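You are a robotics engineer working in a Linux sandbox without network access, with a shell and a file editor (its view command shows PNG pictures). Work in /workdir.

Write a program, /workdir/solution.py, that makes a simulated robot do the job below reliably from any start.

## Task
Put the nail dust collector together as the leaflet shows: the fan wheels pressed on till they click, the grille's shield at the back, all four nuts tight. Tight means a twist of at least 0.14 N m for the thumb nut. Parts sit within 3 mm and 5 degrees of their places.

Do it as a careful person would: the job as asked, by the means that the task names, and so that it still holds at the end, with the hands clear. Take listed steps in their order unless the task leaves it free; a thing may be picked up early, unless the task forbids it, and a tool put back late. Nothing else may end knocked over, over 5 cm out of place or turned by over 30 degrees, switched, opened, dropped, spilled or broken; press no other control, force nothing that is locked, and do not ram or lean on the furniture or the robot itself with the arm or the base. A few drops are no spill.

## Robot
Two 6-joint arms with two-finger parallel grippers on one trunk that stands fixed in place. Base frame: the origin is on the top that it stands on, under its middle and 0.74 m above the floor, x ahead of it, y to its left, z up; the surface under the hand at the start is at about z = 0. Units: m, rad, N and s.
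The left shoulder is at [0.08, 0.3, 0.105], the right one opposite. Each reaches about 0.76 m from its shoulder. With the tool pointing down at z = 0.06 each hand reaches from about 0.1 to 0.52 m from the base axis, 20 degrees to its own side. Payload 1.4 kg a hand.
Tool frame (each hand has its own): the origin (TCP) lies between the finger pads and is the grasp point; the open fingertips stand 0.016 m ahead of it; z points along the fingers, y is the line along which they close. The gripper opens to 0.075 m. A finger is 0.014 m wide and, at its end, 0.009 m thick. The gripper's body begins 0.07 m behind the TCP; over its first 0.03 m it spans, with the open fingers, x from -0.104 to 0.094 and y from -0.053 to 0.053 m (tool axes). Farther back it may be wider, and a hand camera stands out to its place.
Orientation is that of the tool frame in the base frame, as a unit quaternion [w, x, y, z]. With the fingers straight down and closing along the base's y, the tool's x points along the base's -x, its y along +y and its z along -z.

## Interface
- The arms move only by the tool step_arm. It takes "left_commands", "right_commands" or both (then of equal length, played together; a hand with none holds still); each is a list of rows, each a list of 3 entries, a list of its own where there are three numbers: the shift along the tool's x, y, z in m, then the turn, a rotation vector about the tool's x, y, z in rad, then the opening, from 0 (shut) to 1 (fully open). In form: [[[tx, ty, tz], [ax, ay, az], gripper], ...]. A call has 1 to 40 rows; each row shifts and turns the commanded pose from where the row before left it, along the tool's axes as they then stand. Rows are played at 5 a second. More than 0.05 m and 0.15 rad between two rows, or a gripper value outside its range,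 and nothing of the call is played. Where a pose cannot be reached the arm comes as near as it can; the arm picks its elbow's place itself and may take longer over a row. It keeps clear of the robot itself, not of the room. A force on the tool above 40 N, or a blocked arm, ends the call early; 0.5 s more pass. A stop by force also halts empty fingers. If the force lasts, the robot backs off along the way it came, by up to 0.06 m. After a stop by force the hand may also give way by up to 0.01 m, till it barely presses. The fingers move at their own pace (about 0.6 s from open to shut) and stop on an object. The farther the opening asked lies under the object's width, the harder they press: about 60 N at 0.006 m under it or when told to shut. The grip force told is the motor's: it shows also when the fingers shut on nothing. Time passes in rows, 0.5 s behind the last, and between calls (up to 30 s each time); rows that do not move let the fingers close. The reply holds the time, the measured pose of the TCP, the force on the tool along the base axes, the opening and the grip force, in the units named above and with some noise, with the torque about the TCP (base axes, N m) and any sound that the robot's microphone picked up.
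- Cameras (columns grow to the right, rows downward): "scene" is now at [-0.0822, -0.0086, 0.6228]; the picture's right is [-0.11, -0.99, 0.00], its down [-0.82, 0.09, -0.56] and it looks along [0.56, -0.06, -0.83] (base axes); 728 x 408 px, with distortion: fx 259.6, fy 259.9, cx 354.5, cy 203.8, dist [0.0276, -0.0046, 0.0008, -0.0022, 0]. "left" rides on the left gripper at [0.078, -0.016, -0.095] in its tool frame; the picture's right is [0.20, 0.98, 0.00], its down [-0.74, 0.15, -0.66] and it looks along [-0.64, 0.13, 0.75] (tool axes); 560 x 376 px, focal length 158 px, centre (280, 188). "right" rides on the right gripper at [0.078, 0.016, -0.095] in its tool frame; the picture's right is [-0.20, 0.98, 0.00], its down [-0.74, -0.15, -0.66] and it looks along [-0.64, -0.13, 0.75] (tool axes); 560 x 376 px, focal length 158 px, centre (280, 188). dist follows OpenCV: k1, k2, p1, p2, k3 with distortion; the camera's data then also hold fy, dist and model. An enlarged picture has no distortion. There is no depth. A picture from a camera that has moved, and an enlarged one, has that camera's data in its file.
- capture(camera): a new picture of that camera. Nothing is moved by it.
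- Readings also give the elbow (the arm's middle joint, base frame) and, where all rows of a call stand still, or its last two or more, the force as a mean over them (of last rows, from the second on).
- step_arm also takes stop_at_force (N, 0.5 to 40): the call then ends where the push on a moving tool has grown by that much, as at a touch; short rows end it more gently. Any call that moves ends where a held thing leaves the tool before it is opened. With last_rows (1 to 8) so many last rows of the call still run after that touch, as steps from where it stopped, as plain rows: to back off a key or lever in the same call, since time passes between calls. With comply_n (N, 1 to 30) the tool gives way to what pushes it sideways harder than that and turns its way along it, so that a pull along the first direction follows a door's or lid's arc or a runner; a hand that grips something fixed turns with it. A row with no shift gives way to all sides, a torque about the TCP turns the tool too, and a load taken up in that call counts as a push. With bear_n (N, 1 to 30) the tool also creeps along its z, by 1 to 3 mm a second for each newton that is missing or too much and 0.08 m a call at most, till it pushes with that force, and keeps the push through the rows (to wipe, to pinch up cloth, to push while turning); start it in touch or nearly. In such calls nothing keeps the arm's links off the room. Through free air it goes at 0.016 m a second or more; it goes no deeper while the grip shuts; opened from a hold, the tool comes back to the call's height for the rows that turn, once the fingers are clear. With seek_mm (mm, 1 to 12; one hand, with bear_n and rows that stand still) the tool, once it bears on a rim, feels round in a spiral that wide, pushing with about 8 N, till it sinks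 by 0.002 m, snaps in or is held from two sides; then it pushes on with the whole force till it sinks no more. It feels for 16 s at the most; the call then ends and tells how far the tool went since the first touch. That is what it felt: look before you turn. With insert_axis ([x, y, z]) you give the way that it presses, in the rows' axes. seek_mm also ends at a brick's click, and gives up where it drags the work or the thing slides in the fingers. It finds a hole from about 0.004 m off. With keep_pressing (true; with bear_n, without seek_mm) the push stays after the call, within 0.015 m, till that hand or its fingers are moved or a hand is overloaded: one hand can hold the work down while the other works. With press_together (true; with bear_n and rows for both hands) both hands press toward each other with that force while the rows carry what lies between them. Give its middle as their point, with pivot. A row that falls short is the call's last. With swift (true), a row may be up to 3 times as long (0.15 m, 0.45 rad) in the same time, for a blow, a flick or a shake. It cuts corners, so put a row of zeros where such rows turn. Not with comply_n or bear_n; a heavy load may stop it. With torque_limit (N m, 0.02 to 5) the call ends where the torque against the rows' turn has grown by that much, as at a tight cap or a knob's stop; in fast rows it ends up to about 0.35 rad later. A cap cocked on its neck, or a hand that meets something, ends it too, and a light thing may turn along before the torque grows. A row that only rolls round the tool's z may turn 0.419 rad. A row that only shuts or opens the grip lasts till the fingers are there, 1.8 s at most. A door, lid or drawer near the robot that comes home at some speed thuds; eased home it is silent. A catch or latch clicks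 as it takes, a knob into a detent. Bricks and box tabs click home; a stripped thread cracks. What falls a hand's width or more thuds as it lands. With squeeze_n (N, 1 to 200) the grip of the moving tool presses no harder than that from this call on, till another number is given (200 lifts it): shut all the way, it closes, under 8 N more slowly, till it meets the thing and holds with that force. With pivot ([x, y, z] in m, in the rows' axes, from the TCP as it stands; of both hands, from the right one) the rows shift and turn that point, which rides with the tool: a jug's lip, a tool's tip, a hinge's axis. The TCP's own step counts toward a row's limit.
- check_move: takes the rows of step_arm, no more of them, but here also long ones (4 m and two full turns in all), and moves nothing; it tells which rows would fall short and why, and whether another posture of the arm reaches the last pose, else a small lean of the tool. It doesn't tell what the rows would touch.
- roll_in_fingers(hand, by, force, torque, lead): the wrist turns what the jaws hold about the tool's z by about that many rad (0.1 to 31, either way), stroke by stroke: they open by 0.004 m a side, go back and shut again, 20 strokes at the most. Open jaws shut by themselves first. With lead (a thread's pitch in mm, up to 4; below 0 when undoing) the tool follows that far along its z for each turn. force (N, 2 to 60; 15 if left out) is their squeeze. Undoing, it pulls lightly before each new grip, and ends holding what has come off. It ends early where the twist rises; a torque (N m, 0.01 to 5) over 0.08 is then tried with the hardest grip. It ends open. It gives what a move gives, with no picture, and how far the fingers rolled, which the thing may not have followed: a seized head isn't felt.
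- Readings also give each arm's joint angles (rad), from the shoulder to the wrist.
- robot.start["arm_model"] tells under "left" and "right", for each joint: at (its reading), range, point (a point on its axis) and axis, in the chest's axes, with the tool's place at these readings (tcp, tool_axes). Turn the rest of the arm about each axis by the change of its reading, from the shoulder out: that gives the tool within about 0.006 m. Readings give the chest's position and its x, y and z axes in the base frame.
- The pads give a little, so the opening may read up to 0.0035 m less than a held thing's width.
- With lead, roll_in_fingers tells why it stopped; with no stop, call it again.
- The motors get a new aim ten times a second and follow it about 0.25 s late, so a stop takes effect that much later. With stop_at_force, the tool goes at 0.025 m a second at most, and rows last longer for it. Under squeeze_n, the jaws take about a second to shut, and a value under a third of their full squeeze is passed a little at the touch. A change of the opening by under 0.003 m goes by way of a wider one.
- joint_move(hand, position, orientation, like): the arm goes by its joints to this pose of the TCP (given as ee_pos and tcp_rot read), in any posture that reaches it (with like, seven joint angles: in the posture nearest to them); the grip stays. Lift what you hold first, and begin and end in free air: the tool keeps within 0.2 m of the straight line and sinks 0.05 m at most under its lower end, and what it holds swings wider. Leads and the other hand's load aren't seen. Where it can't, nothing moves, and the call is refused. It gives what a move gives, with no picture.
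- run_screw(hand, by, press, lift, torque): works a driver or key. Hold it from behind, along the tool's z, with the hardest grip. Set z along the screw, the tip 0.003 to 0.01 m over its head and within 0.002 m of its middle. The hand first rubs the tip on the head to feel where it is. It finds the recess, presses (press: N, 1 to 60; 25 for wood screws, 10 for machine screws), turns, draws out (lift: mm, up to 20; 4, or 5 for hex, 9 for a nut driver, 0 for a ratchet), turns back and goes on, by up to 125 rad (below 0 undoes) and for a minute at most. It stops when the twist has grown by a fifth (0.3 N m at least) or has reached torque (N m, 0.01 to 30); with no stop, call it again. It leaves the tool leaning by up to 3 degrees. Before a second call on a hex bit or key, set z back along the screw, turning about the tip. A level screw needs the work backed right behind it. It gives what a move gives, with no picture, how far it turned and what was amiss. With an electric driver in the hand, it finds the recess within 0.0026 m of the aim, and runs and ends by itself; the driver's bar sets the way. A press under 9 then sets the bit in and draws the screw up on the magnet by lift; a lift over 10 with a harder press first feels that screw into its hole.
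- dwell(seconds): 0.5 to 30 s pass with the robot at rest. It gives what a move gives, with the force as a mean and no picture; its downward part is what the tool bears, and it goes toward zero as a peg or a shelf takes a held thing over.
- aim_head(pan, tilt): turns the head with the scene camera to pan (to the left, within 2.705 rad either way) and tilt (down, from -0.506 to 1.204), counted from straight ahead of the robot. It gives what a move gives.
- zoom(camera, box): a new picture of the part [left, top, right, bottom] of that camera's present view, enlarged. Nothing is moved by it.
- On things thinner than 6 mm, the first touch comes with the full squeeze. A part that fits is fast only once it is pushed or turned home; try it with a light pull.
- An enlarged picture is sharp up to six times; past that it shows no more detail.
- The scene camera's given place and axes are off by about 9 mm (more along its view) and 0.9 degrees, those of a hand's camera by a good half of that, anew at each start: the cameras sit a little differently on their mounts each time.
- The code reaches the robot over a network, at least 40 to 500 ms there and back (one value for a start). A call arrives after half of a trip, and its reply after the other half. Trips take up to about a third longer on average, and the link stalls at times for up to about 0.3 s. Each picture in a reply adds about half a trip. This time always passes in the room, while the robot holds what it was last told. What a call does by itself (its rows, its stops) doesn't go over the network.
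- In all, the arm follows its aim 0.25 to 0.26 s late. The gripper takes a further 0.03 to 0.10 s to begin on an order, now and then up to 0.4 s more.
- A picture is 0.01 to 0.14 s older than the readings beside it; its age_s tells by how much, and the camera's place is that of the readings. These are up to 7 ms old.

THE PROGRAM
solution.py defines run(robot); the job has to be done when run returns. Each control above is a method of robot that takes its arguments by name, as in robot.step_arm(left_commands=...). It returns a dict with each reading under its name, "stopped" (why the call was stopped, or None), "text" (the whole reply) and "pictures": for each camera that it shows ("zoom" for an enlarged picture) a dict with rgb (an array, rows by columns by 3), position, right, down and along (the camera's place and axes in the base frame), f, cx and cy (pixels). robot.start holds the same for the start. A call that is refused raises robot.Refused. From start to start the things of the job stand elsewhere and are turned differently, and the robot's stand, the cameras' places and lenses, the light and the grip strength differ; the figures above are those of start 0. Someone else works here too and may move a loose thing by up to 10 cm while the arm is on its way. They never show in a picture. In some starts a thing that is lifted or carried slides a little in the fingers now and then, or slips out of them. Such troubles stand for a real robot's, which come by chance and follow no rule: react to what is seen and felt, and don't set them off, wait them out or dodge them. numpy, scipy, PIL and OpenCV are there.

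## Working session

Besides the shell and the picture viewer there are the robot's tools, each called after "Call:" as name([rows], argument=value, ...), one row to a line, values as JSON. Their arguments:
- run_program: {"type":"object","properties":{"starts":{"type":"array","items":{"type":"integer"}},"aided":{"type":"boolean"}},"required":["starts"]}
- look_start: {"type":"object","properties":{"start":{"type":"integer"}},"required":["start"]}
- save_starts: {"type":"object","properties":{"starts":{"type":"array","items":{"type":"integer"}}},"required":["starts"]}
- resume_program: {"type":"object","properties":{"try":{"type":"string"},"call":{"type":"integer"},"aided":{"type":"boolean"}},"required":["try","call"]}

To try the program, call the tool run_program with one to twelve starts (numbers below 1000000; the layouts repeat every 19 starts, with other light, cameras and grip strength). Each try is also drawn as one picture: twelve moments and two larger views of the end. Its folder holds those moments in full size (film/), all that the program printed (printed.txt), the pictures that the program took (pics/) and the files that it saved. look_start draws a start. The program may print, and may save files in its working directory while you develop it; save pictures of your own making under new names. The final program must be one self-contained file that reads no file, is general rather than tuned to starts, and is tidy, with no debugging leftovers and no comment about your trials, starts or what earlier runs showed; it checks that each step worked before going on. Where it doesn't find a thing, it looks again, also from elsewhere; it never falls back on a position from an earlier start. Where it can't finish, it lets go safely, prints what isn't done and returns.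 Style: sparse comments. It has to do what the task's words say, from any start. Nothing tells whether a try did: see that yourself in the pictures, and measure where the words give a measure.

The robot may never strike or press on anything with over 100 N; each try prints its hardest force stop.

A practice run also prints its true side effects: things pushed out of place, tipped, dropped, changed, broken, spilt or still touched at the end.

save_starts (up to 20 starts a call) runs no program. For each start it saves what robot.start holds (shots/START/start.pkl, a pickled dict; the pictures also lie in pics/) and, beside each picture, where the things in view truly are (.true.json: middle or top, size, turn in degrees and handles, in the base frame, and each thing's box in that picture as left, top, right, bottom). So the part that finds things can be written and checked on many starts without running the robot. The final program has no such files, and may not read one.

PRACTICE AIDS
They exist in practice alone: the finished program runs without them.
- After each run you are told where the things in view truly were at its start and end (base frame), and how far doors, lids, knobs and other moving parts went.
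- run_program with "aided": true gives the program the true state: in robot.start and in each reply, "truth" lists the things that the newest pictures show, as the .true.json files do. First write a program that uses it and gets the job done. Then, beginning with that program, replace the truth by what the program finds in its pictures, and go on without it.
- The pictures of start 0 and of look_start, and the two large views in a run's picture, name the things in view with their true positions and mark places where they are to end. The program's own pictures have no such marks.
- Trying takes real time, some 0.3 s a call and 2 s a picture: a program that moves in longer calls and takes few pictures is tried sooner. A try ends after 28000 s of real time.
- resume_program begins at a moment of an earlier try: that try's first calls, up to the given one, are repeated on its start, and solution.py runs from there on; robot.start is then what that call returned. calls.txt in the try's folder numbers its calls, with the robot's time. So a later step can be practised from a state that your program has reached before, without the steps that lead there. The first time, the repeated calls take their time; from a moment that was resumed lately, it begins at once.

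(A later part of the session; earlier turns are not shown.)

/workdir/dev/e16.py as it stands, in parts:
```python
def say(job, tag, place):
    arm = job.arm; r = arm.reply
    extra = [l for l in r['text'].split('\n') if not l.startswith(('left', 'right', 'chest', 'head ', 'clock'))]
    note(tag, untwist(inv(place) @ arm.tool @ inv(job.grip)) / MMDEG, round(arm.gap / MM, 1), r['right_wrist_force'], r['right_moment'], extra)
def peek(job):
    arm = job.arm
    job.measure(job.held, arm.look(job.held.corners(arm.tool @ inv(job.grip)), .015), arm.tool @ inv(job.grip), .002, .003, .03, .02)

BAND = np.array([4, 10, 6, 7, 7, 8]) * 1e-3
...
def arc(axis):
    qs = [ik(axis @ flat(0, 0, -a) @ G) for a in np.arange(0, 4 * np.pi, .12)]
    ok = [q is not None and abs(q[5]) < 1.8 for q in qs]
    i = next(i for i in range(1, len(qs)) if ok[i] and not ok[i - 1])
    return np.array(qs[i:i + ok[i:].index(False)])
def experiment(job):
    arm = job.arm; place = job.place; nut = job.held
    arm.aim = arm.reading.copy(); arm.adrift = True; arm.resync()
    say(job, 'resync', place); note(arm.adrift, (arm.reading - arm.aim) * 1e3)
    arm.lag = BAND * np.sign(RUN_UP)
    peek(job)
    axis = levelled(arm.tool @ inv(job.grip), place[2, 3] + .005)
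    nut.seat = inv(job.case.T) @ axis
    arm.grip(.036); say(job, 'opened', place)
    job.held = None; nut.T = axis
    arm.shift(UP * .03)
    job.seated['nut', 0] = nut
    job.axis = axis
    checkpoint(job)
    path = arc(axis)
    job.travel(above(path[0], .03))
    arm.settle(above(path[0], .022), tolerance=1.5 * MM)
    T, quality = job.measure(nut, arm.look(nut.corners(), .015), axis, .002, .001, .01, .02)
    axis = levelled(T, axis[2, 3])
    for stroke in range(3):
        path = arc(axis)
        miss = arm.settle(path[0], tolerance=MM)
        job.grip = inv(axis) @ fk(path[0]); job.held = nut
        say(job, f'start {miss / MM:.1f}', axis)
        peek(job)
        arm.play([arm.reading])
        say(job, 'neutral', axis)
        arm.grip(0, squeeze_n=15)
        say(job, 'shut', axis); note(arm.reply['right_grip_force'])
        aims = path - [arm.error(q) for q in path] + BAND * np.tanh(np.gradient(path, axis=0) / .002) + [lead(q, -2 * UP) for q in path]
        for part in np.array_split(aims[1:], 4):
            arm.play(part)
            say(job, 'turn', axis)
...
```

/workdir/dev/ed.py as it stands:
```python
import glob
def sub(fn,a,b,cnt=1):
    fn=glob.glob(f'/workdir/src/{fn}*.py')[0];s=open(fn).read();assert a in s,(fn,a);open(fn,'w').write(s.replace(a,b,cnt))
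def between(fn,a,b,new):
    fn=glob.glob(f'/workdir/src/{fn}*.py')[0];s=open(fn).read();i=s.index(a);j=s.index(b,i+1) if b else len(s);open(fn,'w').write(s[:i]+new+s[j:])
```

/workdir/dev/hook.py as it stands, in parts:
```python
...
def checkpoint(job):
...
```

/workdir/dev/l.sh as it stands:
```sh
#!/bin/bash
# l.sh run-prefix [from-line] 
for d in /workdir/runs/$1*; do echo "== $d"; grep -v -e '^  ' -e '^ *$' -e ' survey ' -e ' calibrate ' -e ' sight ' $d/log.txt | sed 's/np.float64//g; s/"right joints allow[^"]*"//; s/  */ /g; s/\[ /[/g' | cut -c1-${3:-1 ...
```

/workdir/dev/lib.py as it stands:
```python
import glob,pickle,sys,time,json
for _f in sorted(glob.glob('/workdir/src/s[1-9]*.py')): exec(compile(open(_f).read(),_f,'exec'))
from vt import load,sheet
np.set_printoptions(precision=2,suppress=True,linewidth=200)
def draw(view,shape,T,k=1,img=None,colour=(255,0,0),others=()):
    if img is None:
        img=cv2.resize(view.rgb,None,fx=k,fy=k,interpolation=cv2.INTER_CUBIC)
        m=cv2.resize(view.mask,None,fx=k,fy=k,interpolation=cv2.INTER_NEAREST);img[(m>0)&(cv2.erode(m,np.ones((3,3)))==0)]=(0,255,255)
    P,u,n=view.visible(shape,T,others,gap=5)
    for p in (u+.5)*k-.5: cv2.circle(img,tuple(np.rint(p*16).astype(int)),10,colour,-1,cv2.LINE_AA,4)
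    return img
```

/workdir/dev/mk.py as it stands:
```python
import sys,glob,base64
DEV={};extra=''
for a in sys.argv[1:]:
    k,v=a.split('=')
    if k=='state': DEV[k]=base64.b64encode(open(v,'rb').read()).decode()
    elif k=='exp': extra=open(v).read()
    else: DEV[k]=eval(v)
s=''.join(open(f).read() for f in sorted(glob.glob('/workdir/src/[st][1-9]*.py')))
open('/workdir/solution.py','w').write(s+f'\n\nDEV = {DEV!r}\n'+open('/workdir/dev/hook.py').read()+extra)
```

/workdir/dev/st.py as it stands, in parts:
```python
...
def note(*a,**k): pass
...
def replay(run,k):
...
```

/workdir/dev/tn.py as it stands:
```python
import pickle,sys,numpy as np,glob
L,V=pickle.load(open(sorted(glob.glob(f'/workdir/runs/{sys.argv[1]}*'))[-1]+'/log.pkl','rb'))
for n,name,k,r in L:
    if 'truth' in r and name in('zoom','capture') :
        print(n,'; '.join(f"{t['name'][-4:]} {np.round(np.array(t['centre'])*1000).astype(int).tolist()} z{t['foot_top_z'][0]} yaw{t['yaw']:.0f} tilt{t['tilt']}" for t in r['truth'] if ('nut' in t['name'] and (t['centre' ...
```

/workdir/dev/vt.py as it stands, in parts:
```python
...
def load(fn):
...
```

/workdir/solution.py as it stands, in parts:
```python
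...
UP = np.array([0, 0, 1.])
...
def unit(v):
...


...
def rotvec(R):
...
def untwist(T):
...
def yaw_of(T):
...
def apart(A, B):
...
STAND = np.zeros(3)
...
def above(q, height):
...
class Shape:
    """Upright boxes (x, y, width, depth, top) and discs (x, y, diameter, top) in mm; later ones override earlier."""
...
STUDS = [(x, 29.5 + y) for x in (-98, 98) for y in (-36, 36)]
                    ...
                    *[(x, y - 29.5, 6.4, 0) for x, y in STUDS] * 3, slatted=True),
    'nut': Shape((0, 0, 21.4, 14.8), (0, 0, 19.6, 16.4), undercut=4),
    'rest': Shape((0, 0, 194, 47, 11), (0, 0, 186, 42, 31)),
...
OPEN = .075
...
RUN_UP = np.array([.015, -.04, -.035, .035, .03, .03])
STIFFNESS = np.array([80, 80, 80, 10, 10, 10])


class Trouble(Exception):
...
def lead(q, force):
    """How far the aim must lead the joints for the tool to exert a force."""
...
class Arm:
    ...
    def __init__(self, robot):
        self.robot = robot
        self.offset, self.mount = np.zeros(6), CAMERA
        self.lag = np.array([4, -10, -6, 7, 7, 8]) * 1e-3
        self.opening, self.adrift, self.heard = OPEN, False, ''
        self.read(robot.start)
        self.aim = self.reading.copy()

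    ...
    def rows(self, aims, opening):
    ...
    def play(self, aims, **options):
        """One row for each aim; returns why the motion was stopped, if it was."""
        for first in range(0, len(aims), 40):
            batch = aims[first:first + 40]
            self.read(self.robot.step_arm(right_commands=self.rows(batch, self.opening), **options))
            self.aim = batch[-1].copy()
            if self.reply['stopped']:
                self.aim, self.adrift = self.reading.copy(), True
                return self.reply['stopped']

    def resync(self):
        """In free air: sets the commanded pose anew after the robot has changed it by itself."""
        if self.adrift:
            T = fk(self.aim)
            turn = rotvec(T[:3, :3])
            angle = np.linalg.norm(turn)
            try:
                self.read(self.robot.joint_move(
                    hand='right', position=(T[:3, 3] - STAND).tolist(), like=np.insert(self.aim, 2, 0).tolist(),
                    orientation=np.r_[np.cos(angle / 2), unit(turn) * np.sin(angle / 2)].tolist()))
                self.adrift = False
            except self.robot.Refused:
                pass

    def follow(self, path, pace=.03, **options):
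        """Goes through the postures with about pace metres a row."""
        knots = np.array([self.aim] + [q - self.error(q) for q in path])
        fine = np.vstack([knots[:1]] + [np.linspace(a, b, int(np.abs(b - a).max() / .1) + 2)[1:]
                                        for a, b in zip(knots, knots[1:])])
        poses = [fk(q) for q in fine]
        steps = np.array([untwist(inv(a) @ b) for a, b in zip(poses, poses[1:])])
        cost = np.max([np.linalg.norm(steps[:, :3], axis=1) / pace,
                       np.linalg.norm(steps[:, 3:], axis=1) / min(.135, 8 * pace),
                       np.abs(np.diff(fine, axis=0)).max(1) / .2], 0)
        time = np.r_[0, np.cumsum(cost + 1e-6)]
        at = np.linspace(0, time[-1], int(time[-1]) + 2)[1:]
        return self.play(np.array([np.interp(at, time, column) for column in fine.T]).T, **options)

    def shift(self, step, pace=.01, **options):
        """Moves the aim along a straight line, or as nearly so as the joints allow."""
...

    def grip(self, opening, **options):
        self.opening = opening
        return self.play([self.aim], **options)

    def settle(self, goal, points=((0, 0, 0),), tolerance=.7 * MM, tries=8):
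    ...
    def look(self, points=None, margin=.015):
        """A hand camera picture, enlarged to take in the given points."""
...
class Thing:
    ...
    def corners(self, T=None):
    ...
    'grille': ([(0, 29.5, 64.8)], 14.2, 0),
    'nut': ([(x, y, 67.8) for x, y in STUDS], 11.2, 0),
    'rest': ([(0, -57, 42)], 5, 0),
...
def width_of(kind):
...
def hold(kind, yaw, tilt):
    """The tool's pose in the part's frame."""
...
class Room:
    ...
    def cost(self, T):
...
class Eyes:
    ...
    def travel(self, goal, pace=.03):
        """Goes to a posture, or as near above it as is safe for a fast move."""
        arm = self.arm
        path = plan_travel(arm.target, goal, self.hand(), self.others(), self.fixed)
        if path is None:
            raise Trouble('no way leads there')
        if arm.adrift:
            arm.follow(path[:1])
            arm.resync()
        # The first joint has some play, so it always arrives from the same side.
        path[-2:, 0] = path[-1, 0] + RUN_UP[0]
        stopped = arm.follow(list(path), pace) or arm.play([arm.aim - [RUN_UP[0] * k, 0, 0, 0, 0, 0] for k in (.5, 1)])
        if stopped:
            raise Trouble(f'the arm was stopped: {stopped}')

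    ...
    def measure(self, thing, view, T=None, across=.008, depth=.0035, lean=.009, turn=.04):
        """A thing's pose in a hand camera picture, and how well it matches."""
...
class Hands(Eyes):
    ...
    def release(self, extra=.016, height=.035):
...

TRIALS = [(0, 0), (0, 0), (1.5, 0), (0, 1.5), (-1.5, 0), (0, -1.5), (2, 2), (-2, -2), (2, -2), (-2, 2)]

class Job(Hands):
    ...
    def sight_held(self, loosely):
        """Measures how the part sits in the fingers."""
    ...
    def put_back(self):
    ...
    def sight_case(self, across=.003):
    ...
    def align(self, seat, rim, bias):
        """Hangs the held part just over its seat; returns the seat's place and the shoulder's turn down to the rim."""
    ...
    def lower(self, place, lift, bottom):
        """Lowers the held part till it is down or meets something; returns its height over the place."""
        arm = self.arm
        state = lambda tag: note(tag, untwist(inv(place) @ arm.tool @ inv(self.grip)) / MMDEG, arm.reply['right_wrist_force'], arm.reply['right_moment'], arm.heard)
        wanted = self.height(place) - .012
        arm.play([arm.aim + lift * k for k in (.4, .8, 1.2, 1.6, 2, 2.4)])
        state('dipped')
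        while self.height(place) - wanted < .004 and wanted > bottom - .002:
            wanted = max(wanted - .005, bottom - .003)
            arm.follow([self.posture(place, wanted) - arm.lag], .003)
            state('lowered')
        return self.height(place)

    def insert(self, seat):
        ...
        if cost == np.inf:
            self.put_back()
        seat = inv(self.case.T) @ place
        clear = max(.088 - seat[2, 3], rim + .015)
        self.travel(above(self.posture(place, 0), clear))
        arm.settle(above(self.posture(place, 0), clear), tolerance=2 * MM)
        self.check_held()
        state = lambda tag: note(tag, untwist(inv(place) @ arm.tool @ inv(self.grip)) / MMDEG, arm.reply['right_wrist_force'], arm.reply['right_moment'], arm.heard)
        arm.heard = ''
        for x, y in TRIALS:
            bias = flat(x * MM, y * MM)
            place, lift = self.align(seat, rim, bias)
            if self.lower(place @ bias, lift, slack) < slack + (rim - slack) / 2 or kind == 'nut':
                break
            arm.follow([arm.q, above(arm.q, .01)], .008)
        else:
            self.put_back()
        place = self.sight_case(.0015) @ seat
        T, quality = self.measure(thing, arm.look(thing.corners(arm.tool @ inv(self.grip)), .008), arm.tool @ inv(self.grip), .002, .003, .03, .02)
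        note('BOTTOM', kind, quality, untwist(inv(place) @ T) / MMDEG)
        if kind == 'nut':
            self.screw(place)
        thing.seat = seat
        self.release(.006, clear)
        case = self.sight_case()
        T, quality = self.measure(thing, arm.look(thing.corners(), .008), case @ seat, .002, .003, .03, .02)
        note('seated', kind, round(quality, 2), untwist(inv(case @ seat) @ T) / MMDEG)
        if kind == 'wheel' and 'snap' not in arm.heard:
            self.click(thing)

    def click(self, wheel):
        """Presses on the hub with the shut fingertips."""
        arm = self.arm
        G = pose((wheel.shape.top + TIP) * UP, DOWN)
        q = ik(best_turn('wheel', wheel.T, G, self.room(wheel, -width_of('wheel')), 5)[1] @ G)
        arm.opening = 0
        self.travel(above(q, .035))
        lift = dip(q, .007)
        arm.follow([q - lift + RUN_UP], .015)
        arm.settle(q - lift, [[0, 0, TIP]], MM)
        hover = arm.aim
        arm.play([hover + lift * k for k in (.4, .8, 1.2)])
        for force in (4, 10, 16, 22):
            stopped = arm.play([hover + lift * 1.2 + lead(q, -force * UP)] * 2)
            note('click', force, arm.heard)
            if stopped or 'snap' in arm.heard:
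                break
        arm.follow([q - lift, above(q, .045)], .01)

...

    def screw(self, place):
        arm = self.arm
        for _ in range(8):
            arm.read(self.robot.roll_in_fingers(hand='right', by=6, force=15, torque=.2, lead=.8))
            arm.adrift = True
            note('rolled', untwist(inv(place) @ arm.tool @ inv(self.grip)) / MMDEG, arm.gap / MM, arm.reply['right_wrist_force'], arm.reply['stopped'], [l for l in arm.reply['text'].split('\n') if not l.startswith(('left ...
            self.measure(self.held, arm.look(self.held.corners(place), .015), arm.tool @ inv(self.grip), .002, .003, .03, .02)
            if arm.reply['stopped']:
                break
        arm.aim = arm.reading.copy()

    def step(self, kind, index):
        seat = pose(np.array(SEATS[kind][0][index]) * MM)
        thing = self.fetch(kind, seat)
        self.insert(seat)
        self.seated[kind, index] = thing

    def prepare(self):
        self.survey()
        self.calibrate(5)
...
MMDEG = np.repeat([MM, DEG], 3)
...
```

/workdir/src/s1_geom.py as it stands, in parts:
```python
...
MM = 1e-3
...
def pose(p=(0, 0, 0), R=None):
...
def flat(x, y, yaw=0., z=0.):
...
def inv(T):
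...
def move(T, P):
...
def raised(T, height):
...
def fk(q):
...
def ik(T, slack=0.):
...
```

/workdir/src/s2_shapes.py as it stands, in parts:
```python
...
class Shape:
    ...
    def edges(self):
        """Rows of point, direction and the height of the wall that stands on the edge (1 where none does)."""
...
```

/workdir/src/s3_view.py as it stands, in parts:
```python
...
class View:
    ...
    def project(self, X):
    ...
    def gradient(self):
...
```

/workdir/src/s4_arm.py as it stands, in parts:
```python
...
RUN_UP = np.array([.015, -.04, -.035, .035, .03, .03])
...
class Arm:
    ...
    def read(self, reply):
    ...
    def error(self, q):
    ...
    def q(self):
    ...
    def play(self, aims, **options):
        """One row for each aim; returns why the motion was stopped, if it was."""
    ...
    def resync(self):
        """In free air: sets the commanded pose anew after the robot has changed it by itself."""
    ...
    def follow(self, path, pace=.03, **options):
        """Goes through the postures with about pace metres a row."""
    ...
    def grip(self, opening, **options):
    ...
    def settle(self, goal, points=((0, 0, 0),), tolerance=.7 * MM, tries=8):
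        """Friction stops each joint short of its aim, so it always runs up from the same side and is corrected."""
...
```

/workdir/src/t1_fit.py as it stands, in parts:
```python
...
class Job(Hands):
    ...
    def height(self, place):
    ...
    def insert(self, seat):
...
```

View /workdir/view/a.png

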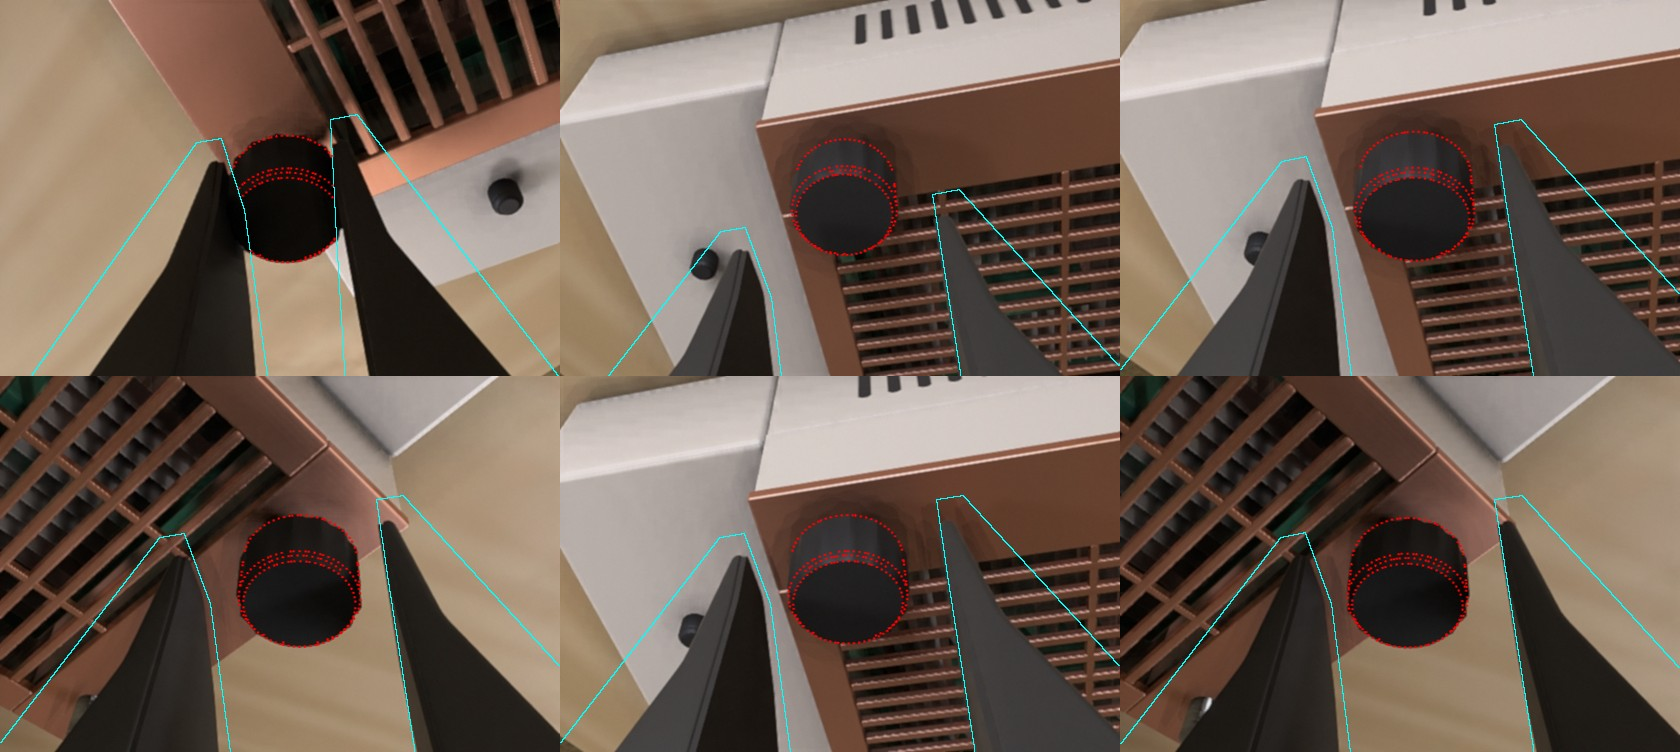

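```bash
cd /workdir; python3 - <<'E'
s=open('dev/e16.py').read()
head=s[:s.index('def experiment')]
open('dev/e17.py','w').write(head+'''
def experiment(job):
    arm = job.arm; nut = job.seated['nut', 0]; axis = job.axis
    for stroke in range(12):
        path = arc(axis)
        miss = arm.settle(path[0], tolerance=1.5 * MM)
        job.grip = inv(axis) @ fk(path[0]); job.held = nut
        arm.play([arm.reading])
        arm.grip(0, squeeze_n=15)
        aims = path - [arm.error(q) for q in path] + BAND * np.tanh(np.gradient(path, axis=0) / .002)
        if stroke > 2: checkpoint(job)
        stopped = arm.play(aims[1:], torque_limit=.1)
        say(job, f'turn {miss / MM:.1f}', axis)
        if stopped:
            peek(job)
            arm.resync(); say(job, 'resync', axis)
            job.axis = axis
            checkpoint(job)
            if job.height(axis) < -2 or stroke > 5: break
        arm.grip(.036)
        peek(job); job.held = None
        back = [q for q in path[::-1] if q[5] < arm.q[5]]
        arm.follow(list(back + RUN_UP * np.linspace(0, .5, len(back))[:, None]))
        axis = raised(axis, -.0003)
''')
E
python3 dev/mk.py state=runs/031_start2/state582.z exp=dev/e17.py
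```

```text
(no output)
```

Call:
resume_program(try="031_start2", call=582, aided=true)

```text
start 2: the program ran to its end; ended at 1191 s after 60 calls; force stops 0; side effects: dc nut3 is still touched; picture: runs/032_start2/film.png
truly, at the start (base frame, m): dust collector case middle [0.486, -0.269, 0.041], turned 143.0 degrees; fan motor middle [0.291, 0.009, 0.014], turned -33.0 degrees; pleated filter middle [0.548, -0.476, 0.011], turned 134.0 degrees; fan motor middle [0.264, -0.107, 0.014], turned -133.0 degrees; pleated filter middle [0.657, -0.524, 0.011], turned 145.0 degrees; fan guard middle [0.486, -0.584, 0.011], turned -54.0 degrees; top grille middle [0.317, -0.406, 0.014], turned 141.0 degrees; wrist rest middle [0.713, -0.428, 0.018], turned 135.0 degrees; fan wheel middle [0.19, -0.23, 0.008], turned -34.0 degrees; fan wheel middle [0.063, -0.103, 0.008], turned -21.0 degrees; thumb nut middle [0.348, -0.121, 0.008], turned -135.0 degrees; thumb nut middle [0.403, -0.017, 0.008], turned 113.0 degrees; thumb nut middle [0.231, -0.154, 0.008], turned -58.0 degrees; thumb nut middle [0.171, -0.094, 0.008], turned 83.0 degrees; bamboo tray middle [0.288, 0.391, 0.015], turned 45.0 degrees; dust collector leaflet middle [0.242, -0.609, 0.133], turned 132.0 degrees
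truly, at the end (base frame, m): dust collector case middle [0.392, -0.184, 0.041], turned 111.0 degrees; pleated filter middle [0.379, -0.235, 0.056], turned -69.0 degrees; pleated filter middle [0.348, -0.153, 0.056], turned -69.0 degrees; fan guard middle [0.365, -0.195, 0.053], turned -69.0 degrees; top grille middle [0.366, -0.195, 0.081], turned 111.0 degrees; wrist rest middle [0.713, -0.428, 0.018], turned 135.0 degrees; thumb nut middle [0.199, 0.045, 0.008], turned -89.0 degrees; thumb nut middle [0.403, -0.017, 0.008], turned 113.0 degrees; thumb nut middle [0.231, -0.154, 0.008], turned -58.0 degrees; thumb nut middle [0.434, -0.273, 0.078], turned 4.0 degrees; bamboo tray middle [0.288, 0.391, 0.015], turned 45.0 degrees; dust collector leaflet middle [0.242, -0.609, 0.133], turned 132.0 degrees
```

```bash
cd /workdir; dev/l.sh 032 70 300; python3 dev/tn.py 032
```

```text
== /workdir/runs/032_start2
587 1004s turn 1.5 [-3.1 1.6 1.7 0.2 -0.2 147.3] 21.1 [7.9, -0.1, 3.0] [-0.02, -0.05, 0.12] [] 
589 1005s measure nut 0.48 [0.4 -0.6 2.3 -0.5 -0.1 -0.6] #1
594 1030s turn 0.6 [-2.3 1.2 -0.1 -0.2 -0.1 147.1] 20.7 [0.4, -0.2, 0.4] [-0.14, -0.06, 0.11] [] 
596 1031s measure nut 0.47 [1.1 -0.1 2.2 -1. -0. 0.9] #2
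603 1059s turn 0.5 [-2.5 1.5 -0. 0. 0.5 147.4] 20.8 [9.9, -0.6, 2.9] [-0.01, 0.13, 0.06] [] 
605 1060s measure nut 0.47 [0.6 -0.8 2.6 -1. -0.3 0.1] #3
609 1074s CHECKPOINT 9 
610 1086s turn 1.3 [-1.1 0.5 -0.4 -0.7 0.7 147.2] 20.9 [2.2, -0.7, -0.1] [-0.08, -0.18, 0.11] [] 
612 1087s measure nut 0.48 [1.9 0.3 2.6 0.1 -0.6 -0.1] #4
616 1100s CHECKPOINT 9 
617 1112s turn 0.4 [-1.7 0.7 0.3 -0.1 0.5 147.8] 21.2 [1.0, 0.0, 0.2] [-0.16, -0.11, 0.07] [] 
619 1113s measure nut 0.5 [1.2 0.4 2. 0.1 -0.6 0.5] #5
623 1126s CHECKPOINT 9 
624 1139s turn 0.8 [-1.4 0.8 -0.1 -0.5 0.4 147.5] 21.0 [3.2, -0.5, 0.2] [0.05, 0.05, 0.07] [] 
626 1140s measure nut 0.47 [0.3 -0.1 2.4 -0.4 -0.4 0.1] #6
632 1157s CHECKPOINT 9 
633 1169s turn 0.5 [-2.5 0.9 1.4 -0.5 0.3 147.6] 21.1 [5.0, -0.9, 2.3] [-0.13, 0.04, 0.12] [] 
635 1170s measure nut 0.44 [0.1 -0.1 0.1 -0.5 -0.3 -0.3] #7
639 1183s CHECKPOINT 9 
640 1189s STOPPED step_arm stopped in row 10 (right hand): the torque grew by the amount asked; the commanded pose is now the measured one 
640 1189s turn 1.0 [-0.6 -0.3 0.6 -0.6 -1.1 -63.4] 20.8 [3.0, 1.5, 0.5] [0.0, 0.04, -0.01] ['stopped in row 10 (right hand): the torque grew by the amount asked; the commanded pose is now the measured one'] 
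641 1189s measure nut 0.5 [0.2 0.3 -0.3 0.3 0.4 0.7] #8
642 1191s resync [-1.1 -0.4 0.3 -0.7 -1.1 -63.4] 20.8 [-0.4, 0.3, 0.6] [0.02, -0.03, -0.01] [] 
642 1191s CHECKPOINT 9 
642 1191s real 420 cpu 16 
589 case [392, -183, 41] z0.0 yaw111 tilt0;  nut [434, -273, 81] z0.073 yaw-116 tilt0
596 case [392, -183, 41] z0.0 yaw111 tilt0;  nut [434, -273, 81] z0.072 yaw34 tilt0
605 case [392, -183, 41] z0.0 yaw111 tilt0;  nut [434, -273, 80] z0.072 yaw-176 tilt0
612 case [392, -184, 41] z0.0 yaw111 tilt0;  nut [434, -273, 80] z0.071 yaw-26 tilt0
619 case [392, -184, 41] z0.0 yaw111 tilt0;  nut [434, -273, 79] z0.071 yaw125 tilt0
626 case [392, -184, 41] z0.0 yaw111 tilt0;  nut [434, -273, 79] z0.071 yaw-85 tilt0
635 case [392, -184, 41] z0.0 yaw111 tilt0;  nut [434, -273, 78] z0.07 yaw65 tilt0
641 case [392, -184, 41] z0.0 yaw111 tilt0;  nut [434, -273, 78] z0.07 yaw4 tilt0
```

```bash
cd /workdir; python3 - <<'E'
s=open('dev/e16.py').read()
head=s[:s.index('def experiment')]
open('dev/e18.py','w').write(head+'''
def turned(job, q0, a):
    T = fk(q0); c = pose(move(T @ inv(job.grip), [0, 0, 0]))
    return ik(c @ flat(0, 0, -a) @ inv(c) @ T, .1)
def experiment(job):
    arm = job.arm; nut = job.seated['nut', 0]; axis = job.axis
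    arm.grip(0, squeeze_n=200)
    say(job, 'hard', axis); note(arm.reply['right_grip_force']); peek(job)
    for limit in (.1, .15, .2, .25, .3, .4, .5, .6, .8):
        q0 = arm.aim
        stopped = arm.play([turned(job, q0, a) for a in np.arange(1, 41) * .012], torque_limit=limit)
        say(job, f'limit {limit}', axis); peek(job)
        if 'crack' in arm.heard or not stopped: break
''')
E
python3 dev/mk.py state=runs/032_start2/state642.z exp=dev/e18.py
```

```text
(no output)
```

Call:
resume_program(try="032_start2", call=642, aided=true)

```text
start 2: the program ran to its end; ended at 1258 s after 16 calls; force stops 0; side effects: dc nut3 is still touched; picture: runs/033_start2/film.png
truly, at the start (base frame, m): dust collector case middle [0.486, -0.269, 0.041], turned 143.0 degrees; fan motor middle [0.291, 0.009, 0.014], turned -33.0 degrees; pleated filter middle [0.548, -0.476, 0.011], turned 134.0 degrees; fan motor middle [0.264, -0.107, 0.014], turned -133.0 degrees; pleated filter middle [0.657, -0.524, 0.011], turned 145.0 degrees; fan guard middle [0.486, -0.584, 0.011], turned -54.0 degrees; top grille middle [0.317, -0.406, 0.014], turned 141.0 degrees; wrist rest middle [0.713, -0.428, 0.018], turned 135.0 degrees; fan wheel middle [0.19, -0.23, 0.008], turned -34.0 degrees; fan wheel middle [0.063, -0.103, 0.008], turned -21.0 degrees; thumb nut middle [0.348, -0.121, 0.008], turned -135.0 degrees; thumb nut middle [0.403, -0.017, 0.008], turned 113.0 degrees; thumb nut middle [0.231, -0.154, 0.008], turned -58.0 degrees; thumb nut middle [0.171, -0.094, 0.008], turned 83.0 degrees; bamboo tray middle [0.288, 0.391, 0.015], turned 45.0 degrees; dust collector leaflet middle [0.242, -0.609, 0.133], turned 132.0 degrees
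truly, at the end (base frame, m): dust collector case middle [0.392, -0.184, 0.041], turned 111.0 degrees; pleated filter middle [0.379, -0.235, 0.056], turned -69.0 degrees; pleated filter middle [0.348, -0.153, 0.056], turned -69.0 degrees; fan guard middle [0.365, -0.195, 0.053], turned -69.0 degrees; top grille middle [0.366, -0.195, 0.081], turned 111.0 degrees; wrist rest middle [0.713, -0.428, 0.018], turned 135.0 degrees; thumb nut middle [0.199, 0.045, 0.008], turned -89.0 degrees; thumb nut middle [0.403, -0.017, 0.008], turned 113.0 degrees; thumb nut middle [0.231, -0.154, 0.008], turned -58.0 degrees; thumb nut middle [0.433, -0.273, 0.078], turned -41.0 degrees; bamboo tray middle [0.288, 0.391, 0.015], turned 45.0 degrees; dust collector leaflet middle [0.242, -0.609, 0.133], turned 132.0 degrees
```

```bash
cd /workdir; dev/l.sh 033 70 200 | grep -v -e STOPPED -e measure; python3 dev/tn.py 033
```

```text
== /workdir/runs/033_start2
643 1194s hard [-1.1 -0.3 0.4 -0.5 -0.9 -64.2] 20.1 [-0.4, 0.9, 0.8] [-0.07, -0.16, -0.13] [] 
643 1194s 51.4 
647 1205s limit 0.15 [-0.9 0.1 0.3 0.1 -1.3 -69.2] 20.1 [1.1, 0.5, 1.2] [-0.08, 0.05, -0.01] ['stopped in row 11 (right hand): the torque grew by the amount asked; the commanded pose is now the measur
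657 1257s limit 0.5 [-0.4 -1.6 0.8 1. -8.2 -124.8] 20.9 [-2.3, -2.1, -0.2] [0.5, -0.07, 0.37] [] 
658 1257s real 180 cpu 14 
644 case [392, -184, 41] z0.0 yaw111 tilt0;  nut [434, -273, 78] z0.07 yaw3 tilt0
646 case [392, -184, 41] z0.0 yaw111 tilt0;  nut [434, -273, 78] z0.07 yaw2 tilt0
648 case [392, -184, 41] z0.0 yaw111 tilt0;  nut [434, -273, 78] z0.07 yaw-2 tilt0
650 case [392, -184, 41] z0.0 yaw111 tilt0;  nut [434, -273, 78] z0.07 yaw-7 tilt0
652 case [392, -184, 41] z0.0 yaw111 tilt0;  nut [434, -273, 78] z0.07 yaw-15 tilt0
654 case [392, -184, 41] z0.0 yaw111 tilt0;  nut [434, -273, 78] z0.07 yaw-18 tilt0
656 case [392, -184, 41] z0.0 yaw111 tilt0;  nut [433, -273, 78] z0.07 yaw-31 tilt0
658 case [392, -184, 41] z0.0 yaw111 tilt0;  nut [433, -273, 78] z0.07 yaw-41 tilt0
```

```bash
cd /workdir; grep limit runs/033_start2/log.txt | sed 's/  */ /g' | cut -c1-130; python3 - <<'E'
import pickle
L,V=pickle.load(open('/workdir/runs/033_start2/log.pkl','rb'))
print(L[2][3]['text'])
E
```

```text
645 1198s limit 0.1 [ -1.7 0.2 0.4 -0.4 -0.9 -64.8] 20.1 [1.7, 0.0, 0.4] [0.09, 0.08, 0.0] ['stopped in row 6 (right hand): the to
647 1205s limit 0.15 [ -0.9 0.1 0.3 0.1 -1.3 -69.2] 20.1 [1.1, 0.5, 1.2] [-0.08, 0.05, -0.01] ['stopped in row 11 (right hand): th
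649 1212s limit 0.2 [ -0.7 -0. 0.3 0.3 -1.9 -74.6] 20.1 [1.7, -0.1, 0.2] [0.04, 0.14, 0.01] ['stopped in row 13 (right hand): the 
651 1221s limit 0.25 [ -1. 0.1 0.4 0.4 -3. -83.1] 20.4 [2.1, -0.9, 1.3] [0.31, 0.26, -0.04] ['stopped in row 18 (right hand): the 
653 1228s limit 0.3 [ -0.9 0.2 0.4 0.7 -3.5 -87. ] 20.4 [1.9, 0.4, 0.4] [0.15, 0.14, 0.03] ['stopped in row 13 (right hand): the t
655 1240s limit 0.4 [ -0.4 -0.2 0.3 0.8 -5. -100.3] 20.5 [2.4, -0.6, 2.1] [0.43, 0.1, 0.12] ['stopped in row 27 (right hand): the 
657 1257s limit 0.5 [ -0.4 -1.6 0.8 1. -8.2 -124.8] 20.9 [-2.3, -2.1, -0.2] [0.5, -0.07, 0.37] [] 
clock: 1198.4
left_ee_pos: [0.397, 0.2951, 0.1265]
left_tcp_rot: [-0.01, 0.0, 1.0, -0.003]
left_wrist_force: [0.8, 0.7, 1.4]
left_moment: [0.0, 0.07, -0.01]
left_finger_gap: 0.0751
left_grip_force: 0.0
left_joint angles: [0.01, 0.447, 0.0, 1.274, 1.44, 1.564, 0.01]
left_elbow: [0.1945, 0.3004, 0.3431]
right_ee_pos: [0.4377, -0.2677, 0.0954]
right_tcp_rot: [0.047, -0.423, 0.905, -0.022]
right_wrist_force: [1.7, 0.0, 0.4]
right_moment: [0.09, 0.08, 0.0]
right_finger_gap: 0.0201
right_grip_force: 51.4
right_joint angles: [0.169, 0.449, 0.0, 1.386, 1.206, 1.588, -0.707]
right_elbow: [0.1915, -0.2749, 0.3447]
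right joints allow a turn about the tool's z of: [2.793, -1.222]
chest position: [0.0, -0.0, 0.105]
chest axes: [[1.0, 0.0, 0.0], [0.0, 1.0, 0.0], [0.0, 0.0, 1.0]]
head pan, tilt: [-0.45, 0.949]
stopped in row 6 (right hand): the torque grew by the amount asked; the commanded pose is now the measured one
```

```bash
cd /workdir; cat > dev/t15.py <<'E'
from st import *
from scipy.optimize import least_squares
V=[replay('runs/031_start2',k) for k in (2,3,4,5,6,7,8)]+[replay('runs/032_start2',k) for k in (1,3,5,7)]+[replay('runs/028_start2',1),replay('runs/027_start2',14)]
# silhouette points: radial scan from the centre for the strongest dark->bright edge near the model outline
def sil(v,T,D1,z0,z1,D2,z2):
    a=np.linspace(0,2*np.pi,360,endpoint=False);c=np.c_[np.cos(a),np.sin(a),0*a]
    P=np.vstack([c*D1/2+[0,0,z0],c*D1/2+[0,0,z1],c*D2/2+[0,0,z2]])*MM
    return v.project(move(T,P))
data=[]
for v,T,r in V:
    u=sil(v,T,21.4,4,14.8,19.6,16.4);c=u.mean(0)
    a=np.linspace(0,2*np.pi,180,endpoint=False);n=np.c_[np.cos(a),np.sin(a)]
    i=((u-c)@n.T).argmax(0)
    hull=cv2.convexHull(u.astype(np.float32))[:,0]
    pts=[]
    for d in n:
        rr=np.arange(10,120,.25);ins=[cv2.pointPolygonTest(hull,tuple(map(float,c+d*x)),False)>0 for x in rr];r0=rr[np.sum(ins)]
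        o,s=v.edges((c+d*r0)[None],d[None],5)
        if s[0,0]>.1: pts.append(c+d*(r0+o[0,0]))
    data.append((v,T,np.array(pts)))
a=np.linspace(0,2*np.pi,360,endpoint=False);N=np.c_[np.cos(a),np.sin(a)]
def res(x):
    out=[]
    for k,(v,T,pts) in enumerate(data):
        u=sil(v,pose(x[3+3*k:6+3*k]*MM)@T,21.5,x[0],x[1],x[2],16.5)
        out.append((pts@N.T-(u@N.T).max(0)).max(1))
    return np.concatenate(out+[(x[1:3]-[14.8,20])*1])
x=least_squares(res,np.r_[4,14.8,19.6,np.zeros(3*len(data))],loss='soft_l1',f_scale=.7,diff_step=None,x_scale=1).x
np.set_printoptions(precision=2,suppress=True)
print(x[:3],np.median(np.abs(res(x))),np.median(np.abs(res(np.r_[4,14.8,19.6,np.zeros(3*len(data))]))));print(x[3:].reshape(-1,3).T)
E
cd dev; python3 - <<'E'
import os; os.chdir('/workdir'); import sys; sys.path.insert(0,'dev'); exec(open('dev/t15.py').read())
E
```

```text
[ 5.33 14.7  20.23] 0.43314265586508327 0.6589480998020747
[[ 0.08 -0.1  -0.17  0.17  0.05  0.14  0.05 -0.08 -0.07  0.12 -0.05 -0.01  0.01]
 [-0.26 -0.39 -0.43 -0.44 -0.38 -0.51 -0.42 -0.39 -0.42 -0.41 -0.42 -0.21 -0.26]
 [-0.92 -1.11 -1.15 -2.47 -0.72 -2.41 -1.11 -0.58 -1.2  -0.93 -1.08 -1.13 -0.82]]
```

```bash
cd /workdir; grep -h STOPPED runs/*/log.txt | sed 's/^[0-9]* [0-9]*s //; s/row [0-9]*/row N/' | sort | uniq -c | sort -rn | cut -c1-260; grep -h -e ' seated ' -e BOTTOM runs/01[7-9]*/log.txt runs/02*/log.txt | sed 's/  */ /g' | cut -c1-110
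```

```text
      7 STOPPED step_arm stopped in row N (right hand): the torque grew by the amount asked; the commanded pose is now the measured one 
      2 STOPPED roll_in_fingers the grip shut on nothing 
      1 STOPPED step_arm stopped in row N (right hand): the held thing left the tool; the commanded pose is now the measured one 
      1 STOPPED step_arm stopped in row N (right hand): the force on the tool passed its limit at 44 N (the readings are from after the stop); the commanded pose is now the measured one 
      1 STOPPED step_arm stopped in row N (right hand): the arm was blocked (upper arm on something outside); the commanded pose is now the measured one 
      1 STOPPED step_arm stopped in row N (right hand): the arm was blocked (forearm on something outside); the commanded pose is now the measured one 
      1 STOPPED step_arm stopped in row N (right hand): the arm was blocked (arm near the robot's body); the commanded pose is now the measured one 
141 281s BOTTOM motor [-0.6 -1.3 0.2 0.1 0.2 0.1] 
146 287s seated motor 0.85 [-1.2 -1. -1.7 -0.3 0.6 0. ] 
172 326s BOTTOM motor [ 0.7 -1.3 0.2 -0.5 -0.5 0.5] 
177 332s seated motor 0.84 [-1.9 -1.9 -2. -1. 0.7 0. ] 
239 415s BOTTOM wheel 0.6633046919143165 [ 3.1 -3.5 -1.2 -1.4 -0.2 -0.3] 
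244 423s seated wheel 0.63 [ 0.8 0.8 -1.7 -0.8 -0.5 0.3] 
282 467s BOTTOM wheel 0.6664657484975168 [ 2. -1.3 0.8 0.6 -1.3 1.2] 
287 473s seated wheel 0.7 [ 0.4 -0.8 -1.5 -0.8 0.3 -0.1] 
328 534s BOTTOM guard 0.7085568939852063 [-0.7 -0.6 -1.7 0.2 -0.2 0.2] 
333 539s seated guard 0.75 [-0.6 -2.7 -1.6 0. -0.3 0.4] 
391 639s BOTTOM filter 0.7423808452660456 [-0.6 0.6 -1.8 0.1 -0.9 0.1] 
396 644s seated filter 0.84 [-0.7 0.1 -1.7 0.5 -0.9 0. ] 
441 726s BOTTOM filter 0.6335829910062393 [ 0.7 1.6 -2.4 1.8 -2.4 -0.3] 
446 732s seated filter 0.82 [-0.6 -1. 0.3 -0.6 -0.4 0.1] 
512 836s BOTTOM grille 0.7217645637113836 [-5.3 -2.9 14.4 -1.5 0.8 0.3] 
517 840s seated grille 0.64 [ 0.1 -2.1 -1.3 -1. 0.2 0.9] 
502 818s BOTTOM grille 0.6086389755111017 [ 1.7 -4.1 11.4 -0.3 -1.1 0.5] 
507 822s seated grille 0.72 [-2. -6.5 -7.3 -0.9 -0.2 -0.8] 
492 805s BOTTOM grille 0.7772258621992922 [-0.4 -1.7 -0.3 0.8 -0. -0.1] 
497 812s seated grille 0.78 [-0.1 -1. 0. 0.6 0.1 -0.1] 
520 852s BOTTOM nut 0.441542332901912 [-0.3 -0.1 11. 0.9 -0.1 -0.1] 
527 880s seated nut 0.14 [-14. -0.1 -1.6 -1.8 -0.1 -0.9] 
```

```bash
cd /workdir; cat > /tmp/p.py <<'E'
import sys; sys.path.insert(0,'/workdir/dev')
from ed import *
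sub('s2',"Shape((0, 0, 21.4, 14.8), (0, 0, 19.6, 16.4), undercut=4)","Shape((0, 0, 21.5, 14.7), (0, 0, 20.2, 16.5), undercut=5.3)")
sub('s4',"STIFFNESS = np.array([80, 80, 80, 10, 10, 10])","STIFFNESS = np.array([80, 80, 80, 10, 10, 10])\nFRICTION = np.array([4, 10, 6, 7, 7, 8]) * 1e-3")
sub('s4',"self.lag = np.array([4, -10, -6, 7, 7, 8]) * 1e-3","self.lag = FRICTION * np.sign(RUN_UP)")
sub('s4',"self.opening, self.adrift, self.heard = OPEN, False, ''","self.opening, self.heard = OPEN, ''")
sub('s4',"self.aim, self.adrift = self.reading.copy(), True","self.aim = self.reading.copy()")
between('s4',"    def resync(self):","    def follow(",'''    def resync(self):
        """Sets the commanded pose to the measured one."""
        self.aim = self.reading.copy()
        T = fk(self.aim)
        turn = rotvec(T[:3, :3])
        angle = np.linalg.norm(turn)
        try:
            self.read(self.robot.joint_move(
                hand='right', position=(T[:3, 3] - STAND).tolist(), like=np.insert(self.aim, 2, 0).tolist(),
                orientation=np.r_[np.cos(angle / 2), unit(turn) * np.sin(angle / 2)].tolist()))
        except self.robot.Refused:
            self.shift(-.02 * UP, stop_at_force=1)

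''')
sub('s4','''    def grip(self, opening, **options):
        self.opening = opening
        return self.play([self.aim], **options)
''','''    def grip(self, opening, squeeze=200):
        self.opening = opening
        return self.play([self.aim], squeeze_n=squeeze)

    def seek(self):
        """Lets the controller feel round for a hole under the held part."""
        self.read(self.robot.step_arm(right_commands=self.rows([self.aim] * 3, 0), bear_n=6, seek_mm=4))
        self.resync()
''')
sub('s9','''        if arm.adrift:
            arm.follow(path[:1])
            arm.resync()
''','')
sub('s8',"'nut': ([(x, y, 67.8) for x, y in STUDS], 11.2, 0)","'nut': ([(x, y, 67.8) for x, y in STUDS], 11.2, 5)")
between('t1',"        state = lambda tag: note(tag, untwist(inv(place) @ arm.tool @ inv(self.grip)) / MMDEG, arm.reply['right_wrist_force'], arm.reply['right_moment'], arm.heard)\n        arm.heard = ''","    def click(",'''        arm.heard = ''
        for x, y in TRIALS:
            bias = flat(x * MM, y * MM)
            place, lift = self.align(seat, rim, bias)
            height = self.lower(place @ bias, lift, slack)
            if kind == 'nut' and height > (rim + slack) / 2 - MM:
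                arm.seek()
                self.sight_held(False)
                height = self.height(self.sight_case(.0015) @ seat)
                note('sought', height / MM, arm.reply['text'][-200:].split('\\n')[-1])
            if height < (rim + slack) / 2:
                break
            arm.follow([arm.q, above(arm.q, .01)], .008)
        else:
            self.put_back()
        thing.seat = seat
        self.release(.014 if kind == 'nut' else .006, clear)
        if kind == 'nut':
            return
        case = self.sight_case()
        T, quality = self.measure(thing, arm.look(thing.corners(), .008), case @ seat, .002, .003, .03, .02)
        note('seated', kind, round(quality, 2), untwist(inv(case @ seat) @ T) / MMDEG)
        if kind == 'wheel' and 'snap' not in arm.heard:
            self.click(thing)

''')
between('t1',"    def screw(","    def step(",'''    def free_turns(self, nut):
        """The longest run of holds that take the upright hand clockwise round a nut."""
        room, runs = self.room(nut, .018), [[]]
        for angle in np.arange(0, -4 * np.pi, -.125):
            G = hold('nut', angle, 0) @ pose(-.002 * UP)
            q = ik(nut.T @ G)
            if q is None or abs(q[5]) > 1.8 or room.cost(nut.T @ G) == np.inf:
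                runs.append([])
            else:
                runs[-1].append(G)
        return max(runs, key=len)

    def stroke(self, path, **options):
        """Turns the gripped nut, with each joint's aim leading by its friction."""
        aims = path - [self.arm.error(q) for q in path] + FRICTION * np.tanh(np.gradient(path, axis=0) / .002)
        return 'torque' in (self.arm.play(aims[1:], **options) or '')

    def wring(self, path):
        """The last, slow turn with the hardest grip; a second stop confirms the first."""
        arm = self.arm
        for _ in range(2):
            T = self.arm.tool
            centre = pose(move(T, [0, 0, .01]))
            path = [ik(centre @ flat(0, 0, -angle) @ inv(centre) @ T, .1) for angle in np.arange(0, .7, .018)]
            stopped = arm.play([q - arm.error(q) for q in path[1:] if q is not None], torque_limit=TIGHT)
            note('wring', stopped and stopped[:40], untwist(inv(T) @ arm.tool) / MMDEG)
            if 'torque' not in (stopped or ''):
                return False
        return True

    def tighten(self, nut):
        """Runs a nut down its stud stroke by stroke, and wrings it tight."""
        arm, holds = self.arm, self.free_turns(nut)
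        if len(holds) < 8:
            raise Trouble('there is no room to turn the nut')
        arm.opening, turned, snug = .038, 0., False
        place = raised(nut.T, THREAD)
        self.travel(above(ik(place @ holds[0]), .03))
        arm.settle(above(ik(place @ holds[0]), .02), tolerance=2 * MM)
        for count in range(int(75 / (.125 * len(holds))) + 8):
            T, quality = self.measure(nut, arm.look(nut.corners(place), .015), place, .003, .001, .01)
            if quality < .3:
                raise Trouble('the nut is not on its stud')
            moved = apart(T, place)
            place = flat(*T[:2, 3], yaw_of(place), nut.T[2, 3] + max(THREAD - PITCH * turned / 2 / np.pi, 0))
            path = np.array([ik(place @ G, .1) for G in holds])
            if not count or moved > .0015:
                arm.settle(path[0], tolerance=1.5 * MM)
            arm.aim = arm.aim
            arm.play([arm.reading])
            arm.grip(0, 200 if snug else 25)
            start = arm.tool
            if abs(arm.gap - width_of('nut')) < .004:
                if snug and self.wring(path):
                    arm.grip(.038)
                    arm.shift(UP * .04)
                    note('tight', round(turned, 1))
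                    return
                snug = not snug and self.stroke(path + [lead(q, -2 * UP * (turned < 6)) for q in path], torque_limit=.1)
            reached = int(np.argmin(np.abs(path[:, 5] - arm.q[5])))
            turned += .125 * reached
            note('stroke', round(turned, 1), snug, round(arm.gap / MM, 1), untwist(inv(place @ holds[reached]) @ arm.tool) / MMDEG)
            arm.grip(.038)
            back = path[reached::-2] + RUN_UP * np.linspace(0, .5, reached // 2 + 1)[:, None]
            arm.play([q - arm.error(q) for q in back], swift=True)
            arm.settle(path[0], tolerance=2 * MM)
        raise Trouble('the nut does not get tight')

''')
sub('t1','''        self.seated[kind, index] = thing
''','''        self.seated[kind, index] = thing
        if kind == 'nut':
            self.tighten(thing)
''')
sub('t1',"TRIALS =","THREAD, PITCH, TIGHT = 5 * MM, .8 * MM, .2\nTRIALS =")
sub('t1',"            arm.aim = arm.aim\n","")
E
python3 /tmp/p.py; python3 dev/mk.py state=runs/027_start2/state497.z; python3 -c "import ast;ast.parse(open('solution.py').read())"; grep -n adrift solution.py | cut -c1-100
```

```text
(no output)
```

Call:
resume_program(try="027_start2", call=497, aided=true)

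```text
start 2: the program ran to its end; ended at 1358 s after 201 calls; force stops 0; side effects: none; picture: runs/034_start2/film.png
truly, at the start (base frame, m): dust collector case middle [0.486, -0.269, 0.041], turned 143.0 degrees; fan motor middle [0.291, 0.009, 0.014], turned -33.0 degrees; pleated filter middle [0.548, -0.476, 0.011], turned 134.0 degrees; fan motor middle [0.264, -0.107, 0.014], turned -133.0 degrees; pleated filter middle [0.657, -0.524, 0.011], turned 145.0 degrees; fan guard middle [0.486, -0.584, 0.011], turned -54.0 degrees; top grille middle [0.317, -0.406, 0.014], turned 141.0 degrees; wrist rest middle [0.713, -0.428, 0.018], turned 135.0 degrees; fan wheel middle [0.19, -0.23, 0.008], turned -34.0 degrees; fan wheel middle [0.063, -0.103, 0.008], turned -21.0 degrees; thumb nut middle [0.348, -0.121, 0.008], turned -135.0 degrees; thumb nut middle [0.403, -0.017, 0.008], turned 113.0 degrees; thumb nut middle [0.231, -0.154, 0.008], turned -58.0 degrees; thumb nut middle [0.171, -0.094, 0.008], turned 83.0 degrees; bamboo tray middle [0.288, 0.391, 0.015], turned 45.0 degrees; dust collector leaflet middle [0.242, -0.609, 0.133], turned 132.0 degrees
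truly, at the end (base frame, m): dust collector case middle [0.392, -0.183, 0.041], turned 111.0 degrees; pleated filter middle [0.38, -0.235, 0.056], turned -69.0 degrees; pleated filter middle [0.348, -0.153, 0.056], turned -69.0 degrees; fan guard middle [0.365, -0.195, 0.053], turned -69.0 degrees; top grille middle [0.366, -0.194, 0.081], turned 111.0 degrees; wrist rest middle [0.713, -0.428, 0.018], turned 135.0 degrees; thumb nut middle [0.199, 0.045, 0.008], turned -89.0 degrees; thumb nut middle [0.403, -0.017, 0.008], turned 113.0 degrees; thumb nut middle [0.231, -0.154, 0.008], turned -58.0 degrees; thumb nut middle [0.434, -0.272, 0.081], turned 32.0 degrees; bamboo tray middle [0.288, 0.391, 0.015], turned 45.0 degrees; dust collector leaflet middle [0.242, -0.609, 0.133], turned 132.0 degrees
ine 1849, in work
    self.step(kind, index)
    ~~~~~~~~~^^^^^^^^^^^^^
  File "solution.py", line 1834, in step
    self.tighten(thing)
    ~~~~~~~~~~~~^^^^^^^
  File "solution.py", line 1803, in tighten
    raise Trouble('the nut is not on its stud')
<run_path>.Trouble: the nut is not on its stud
```

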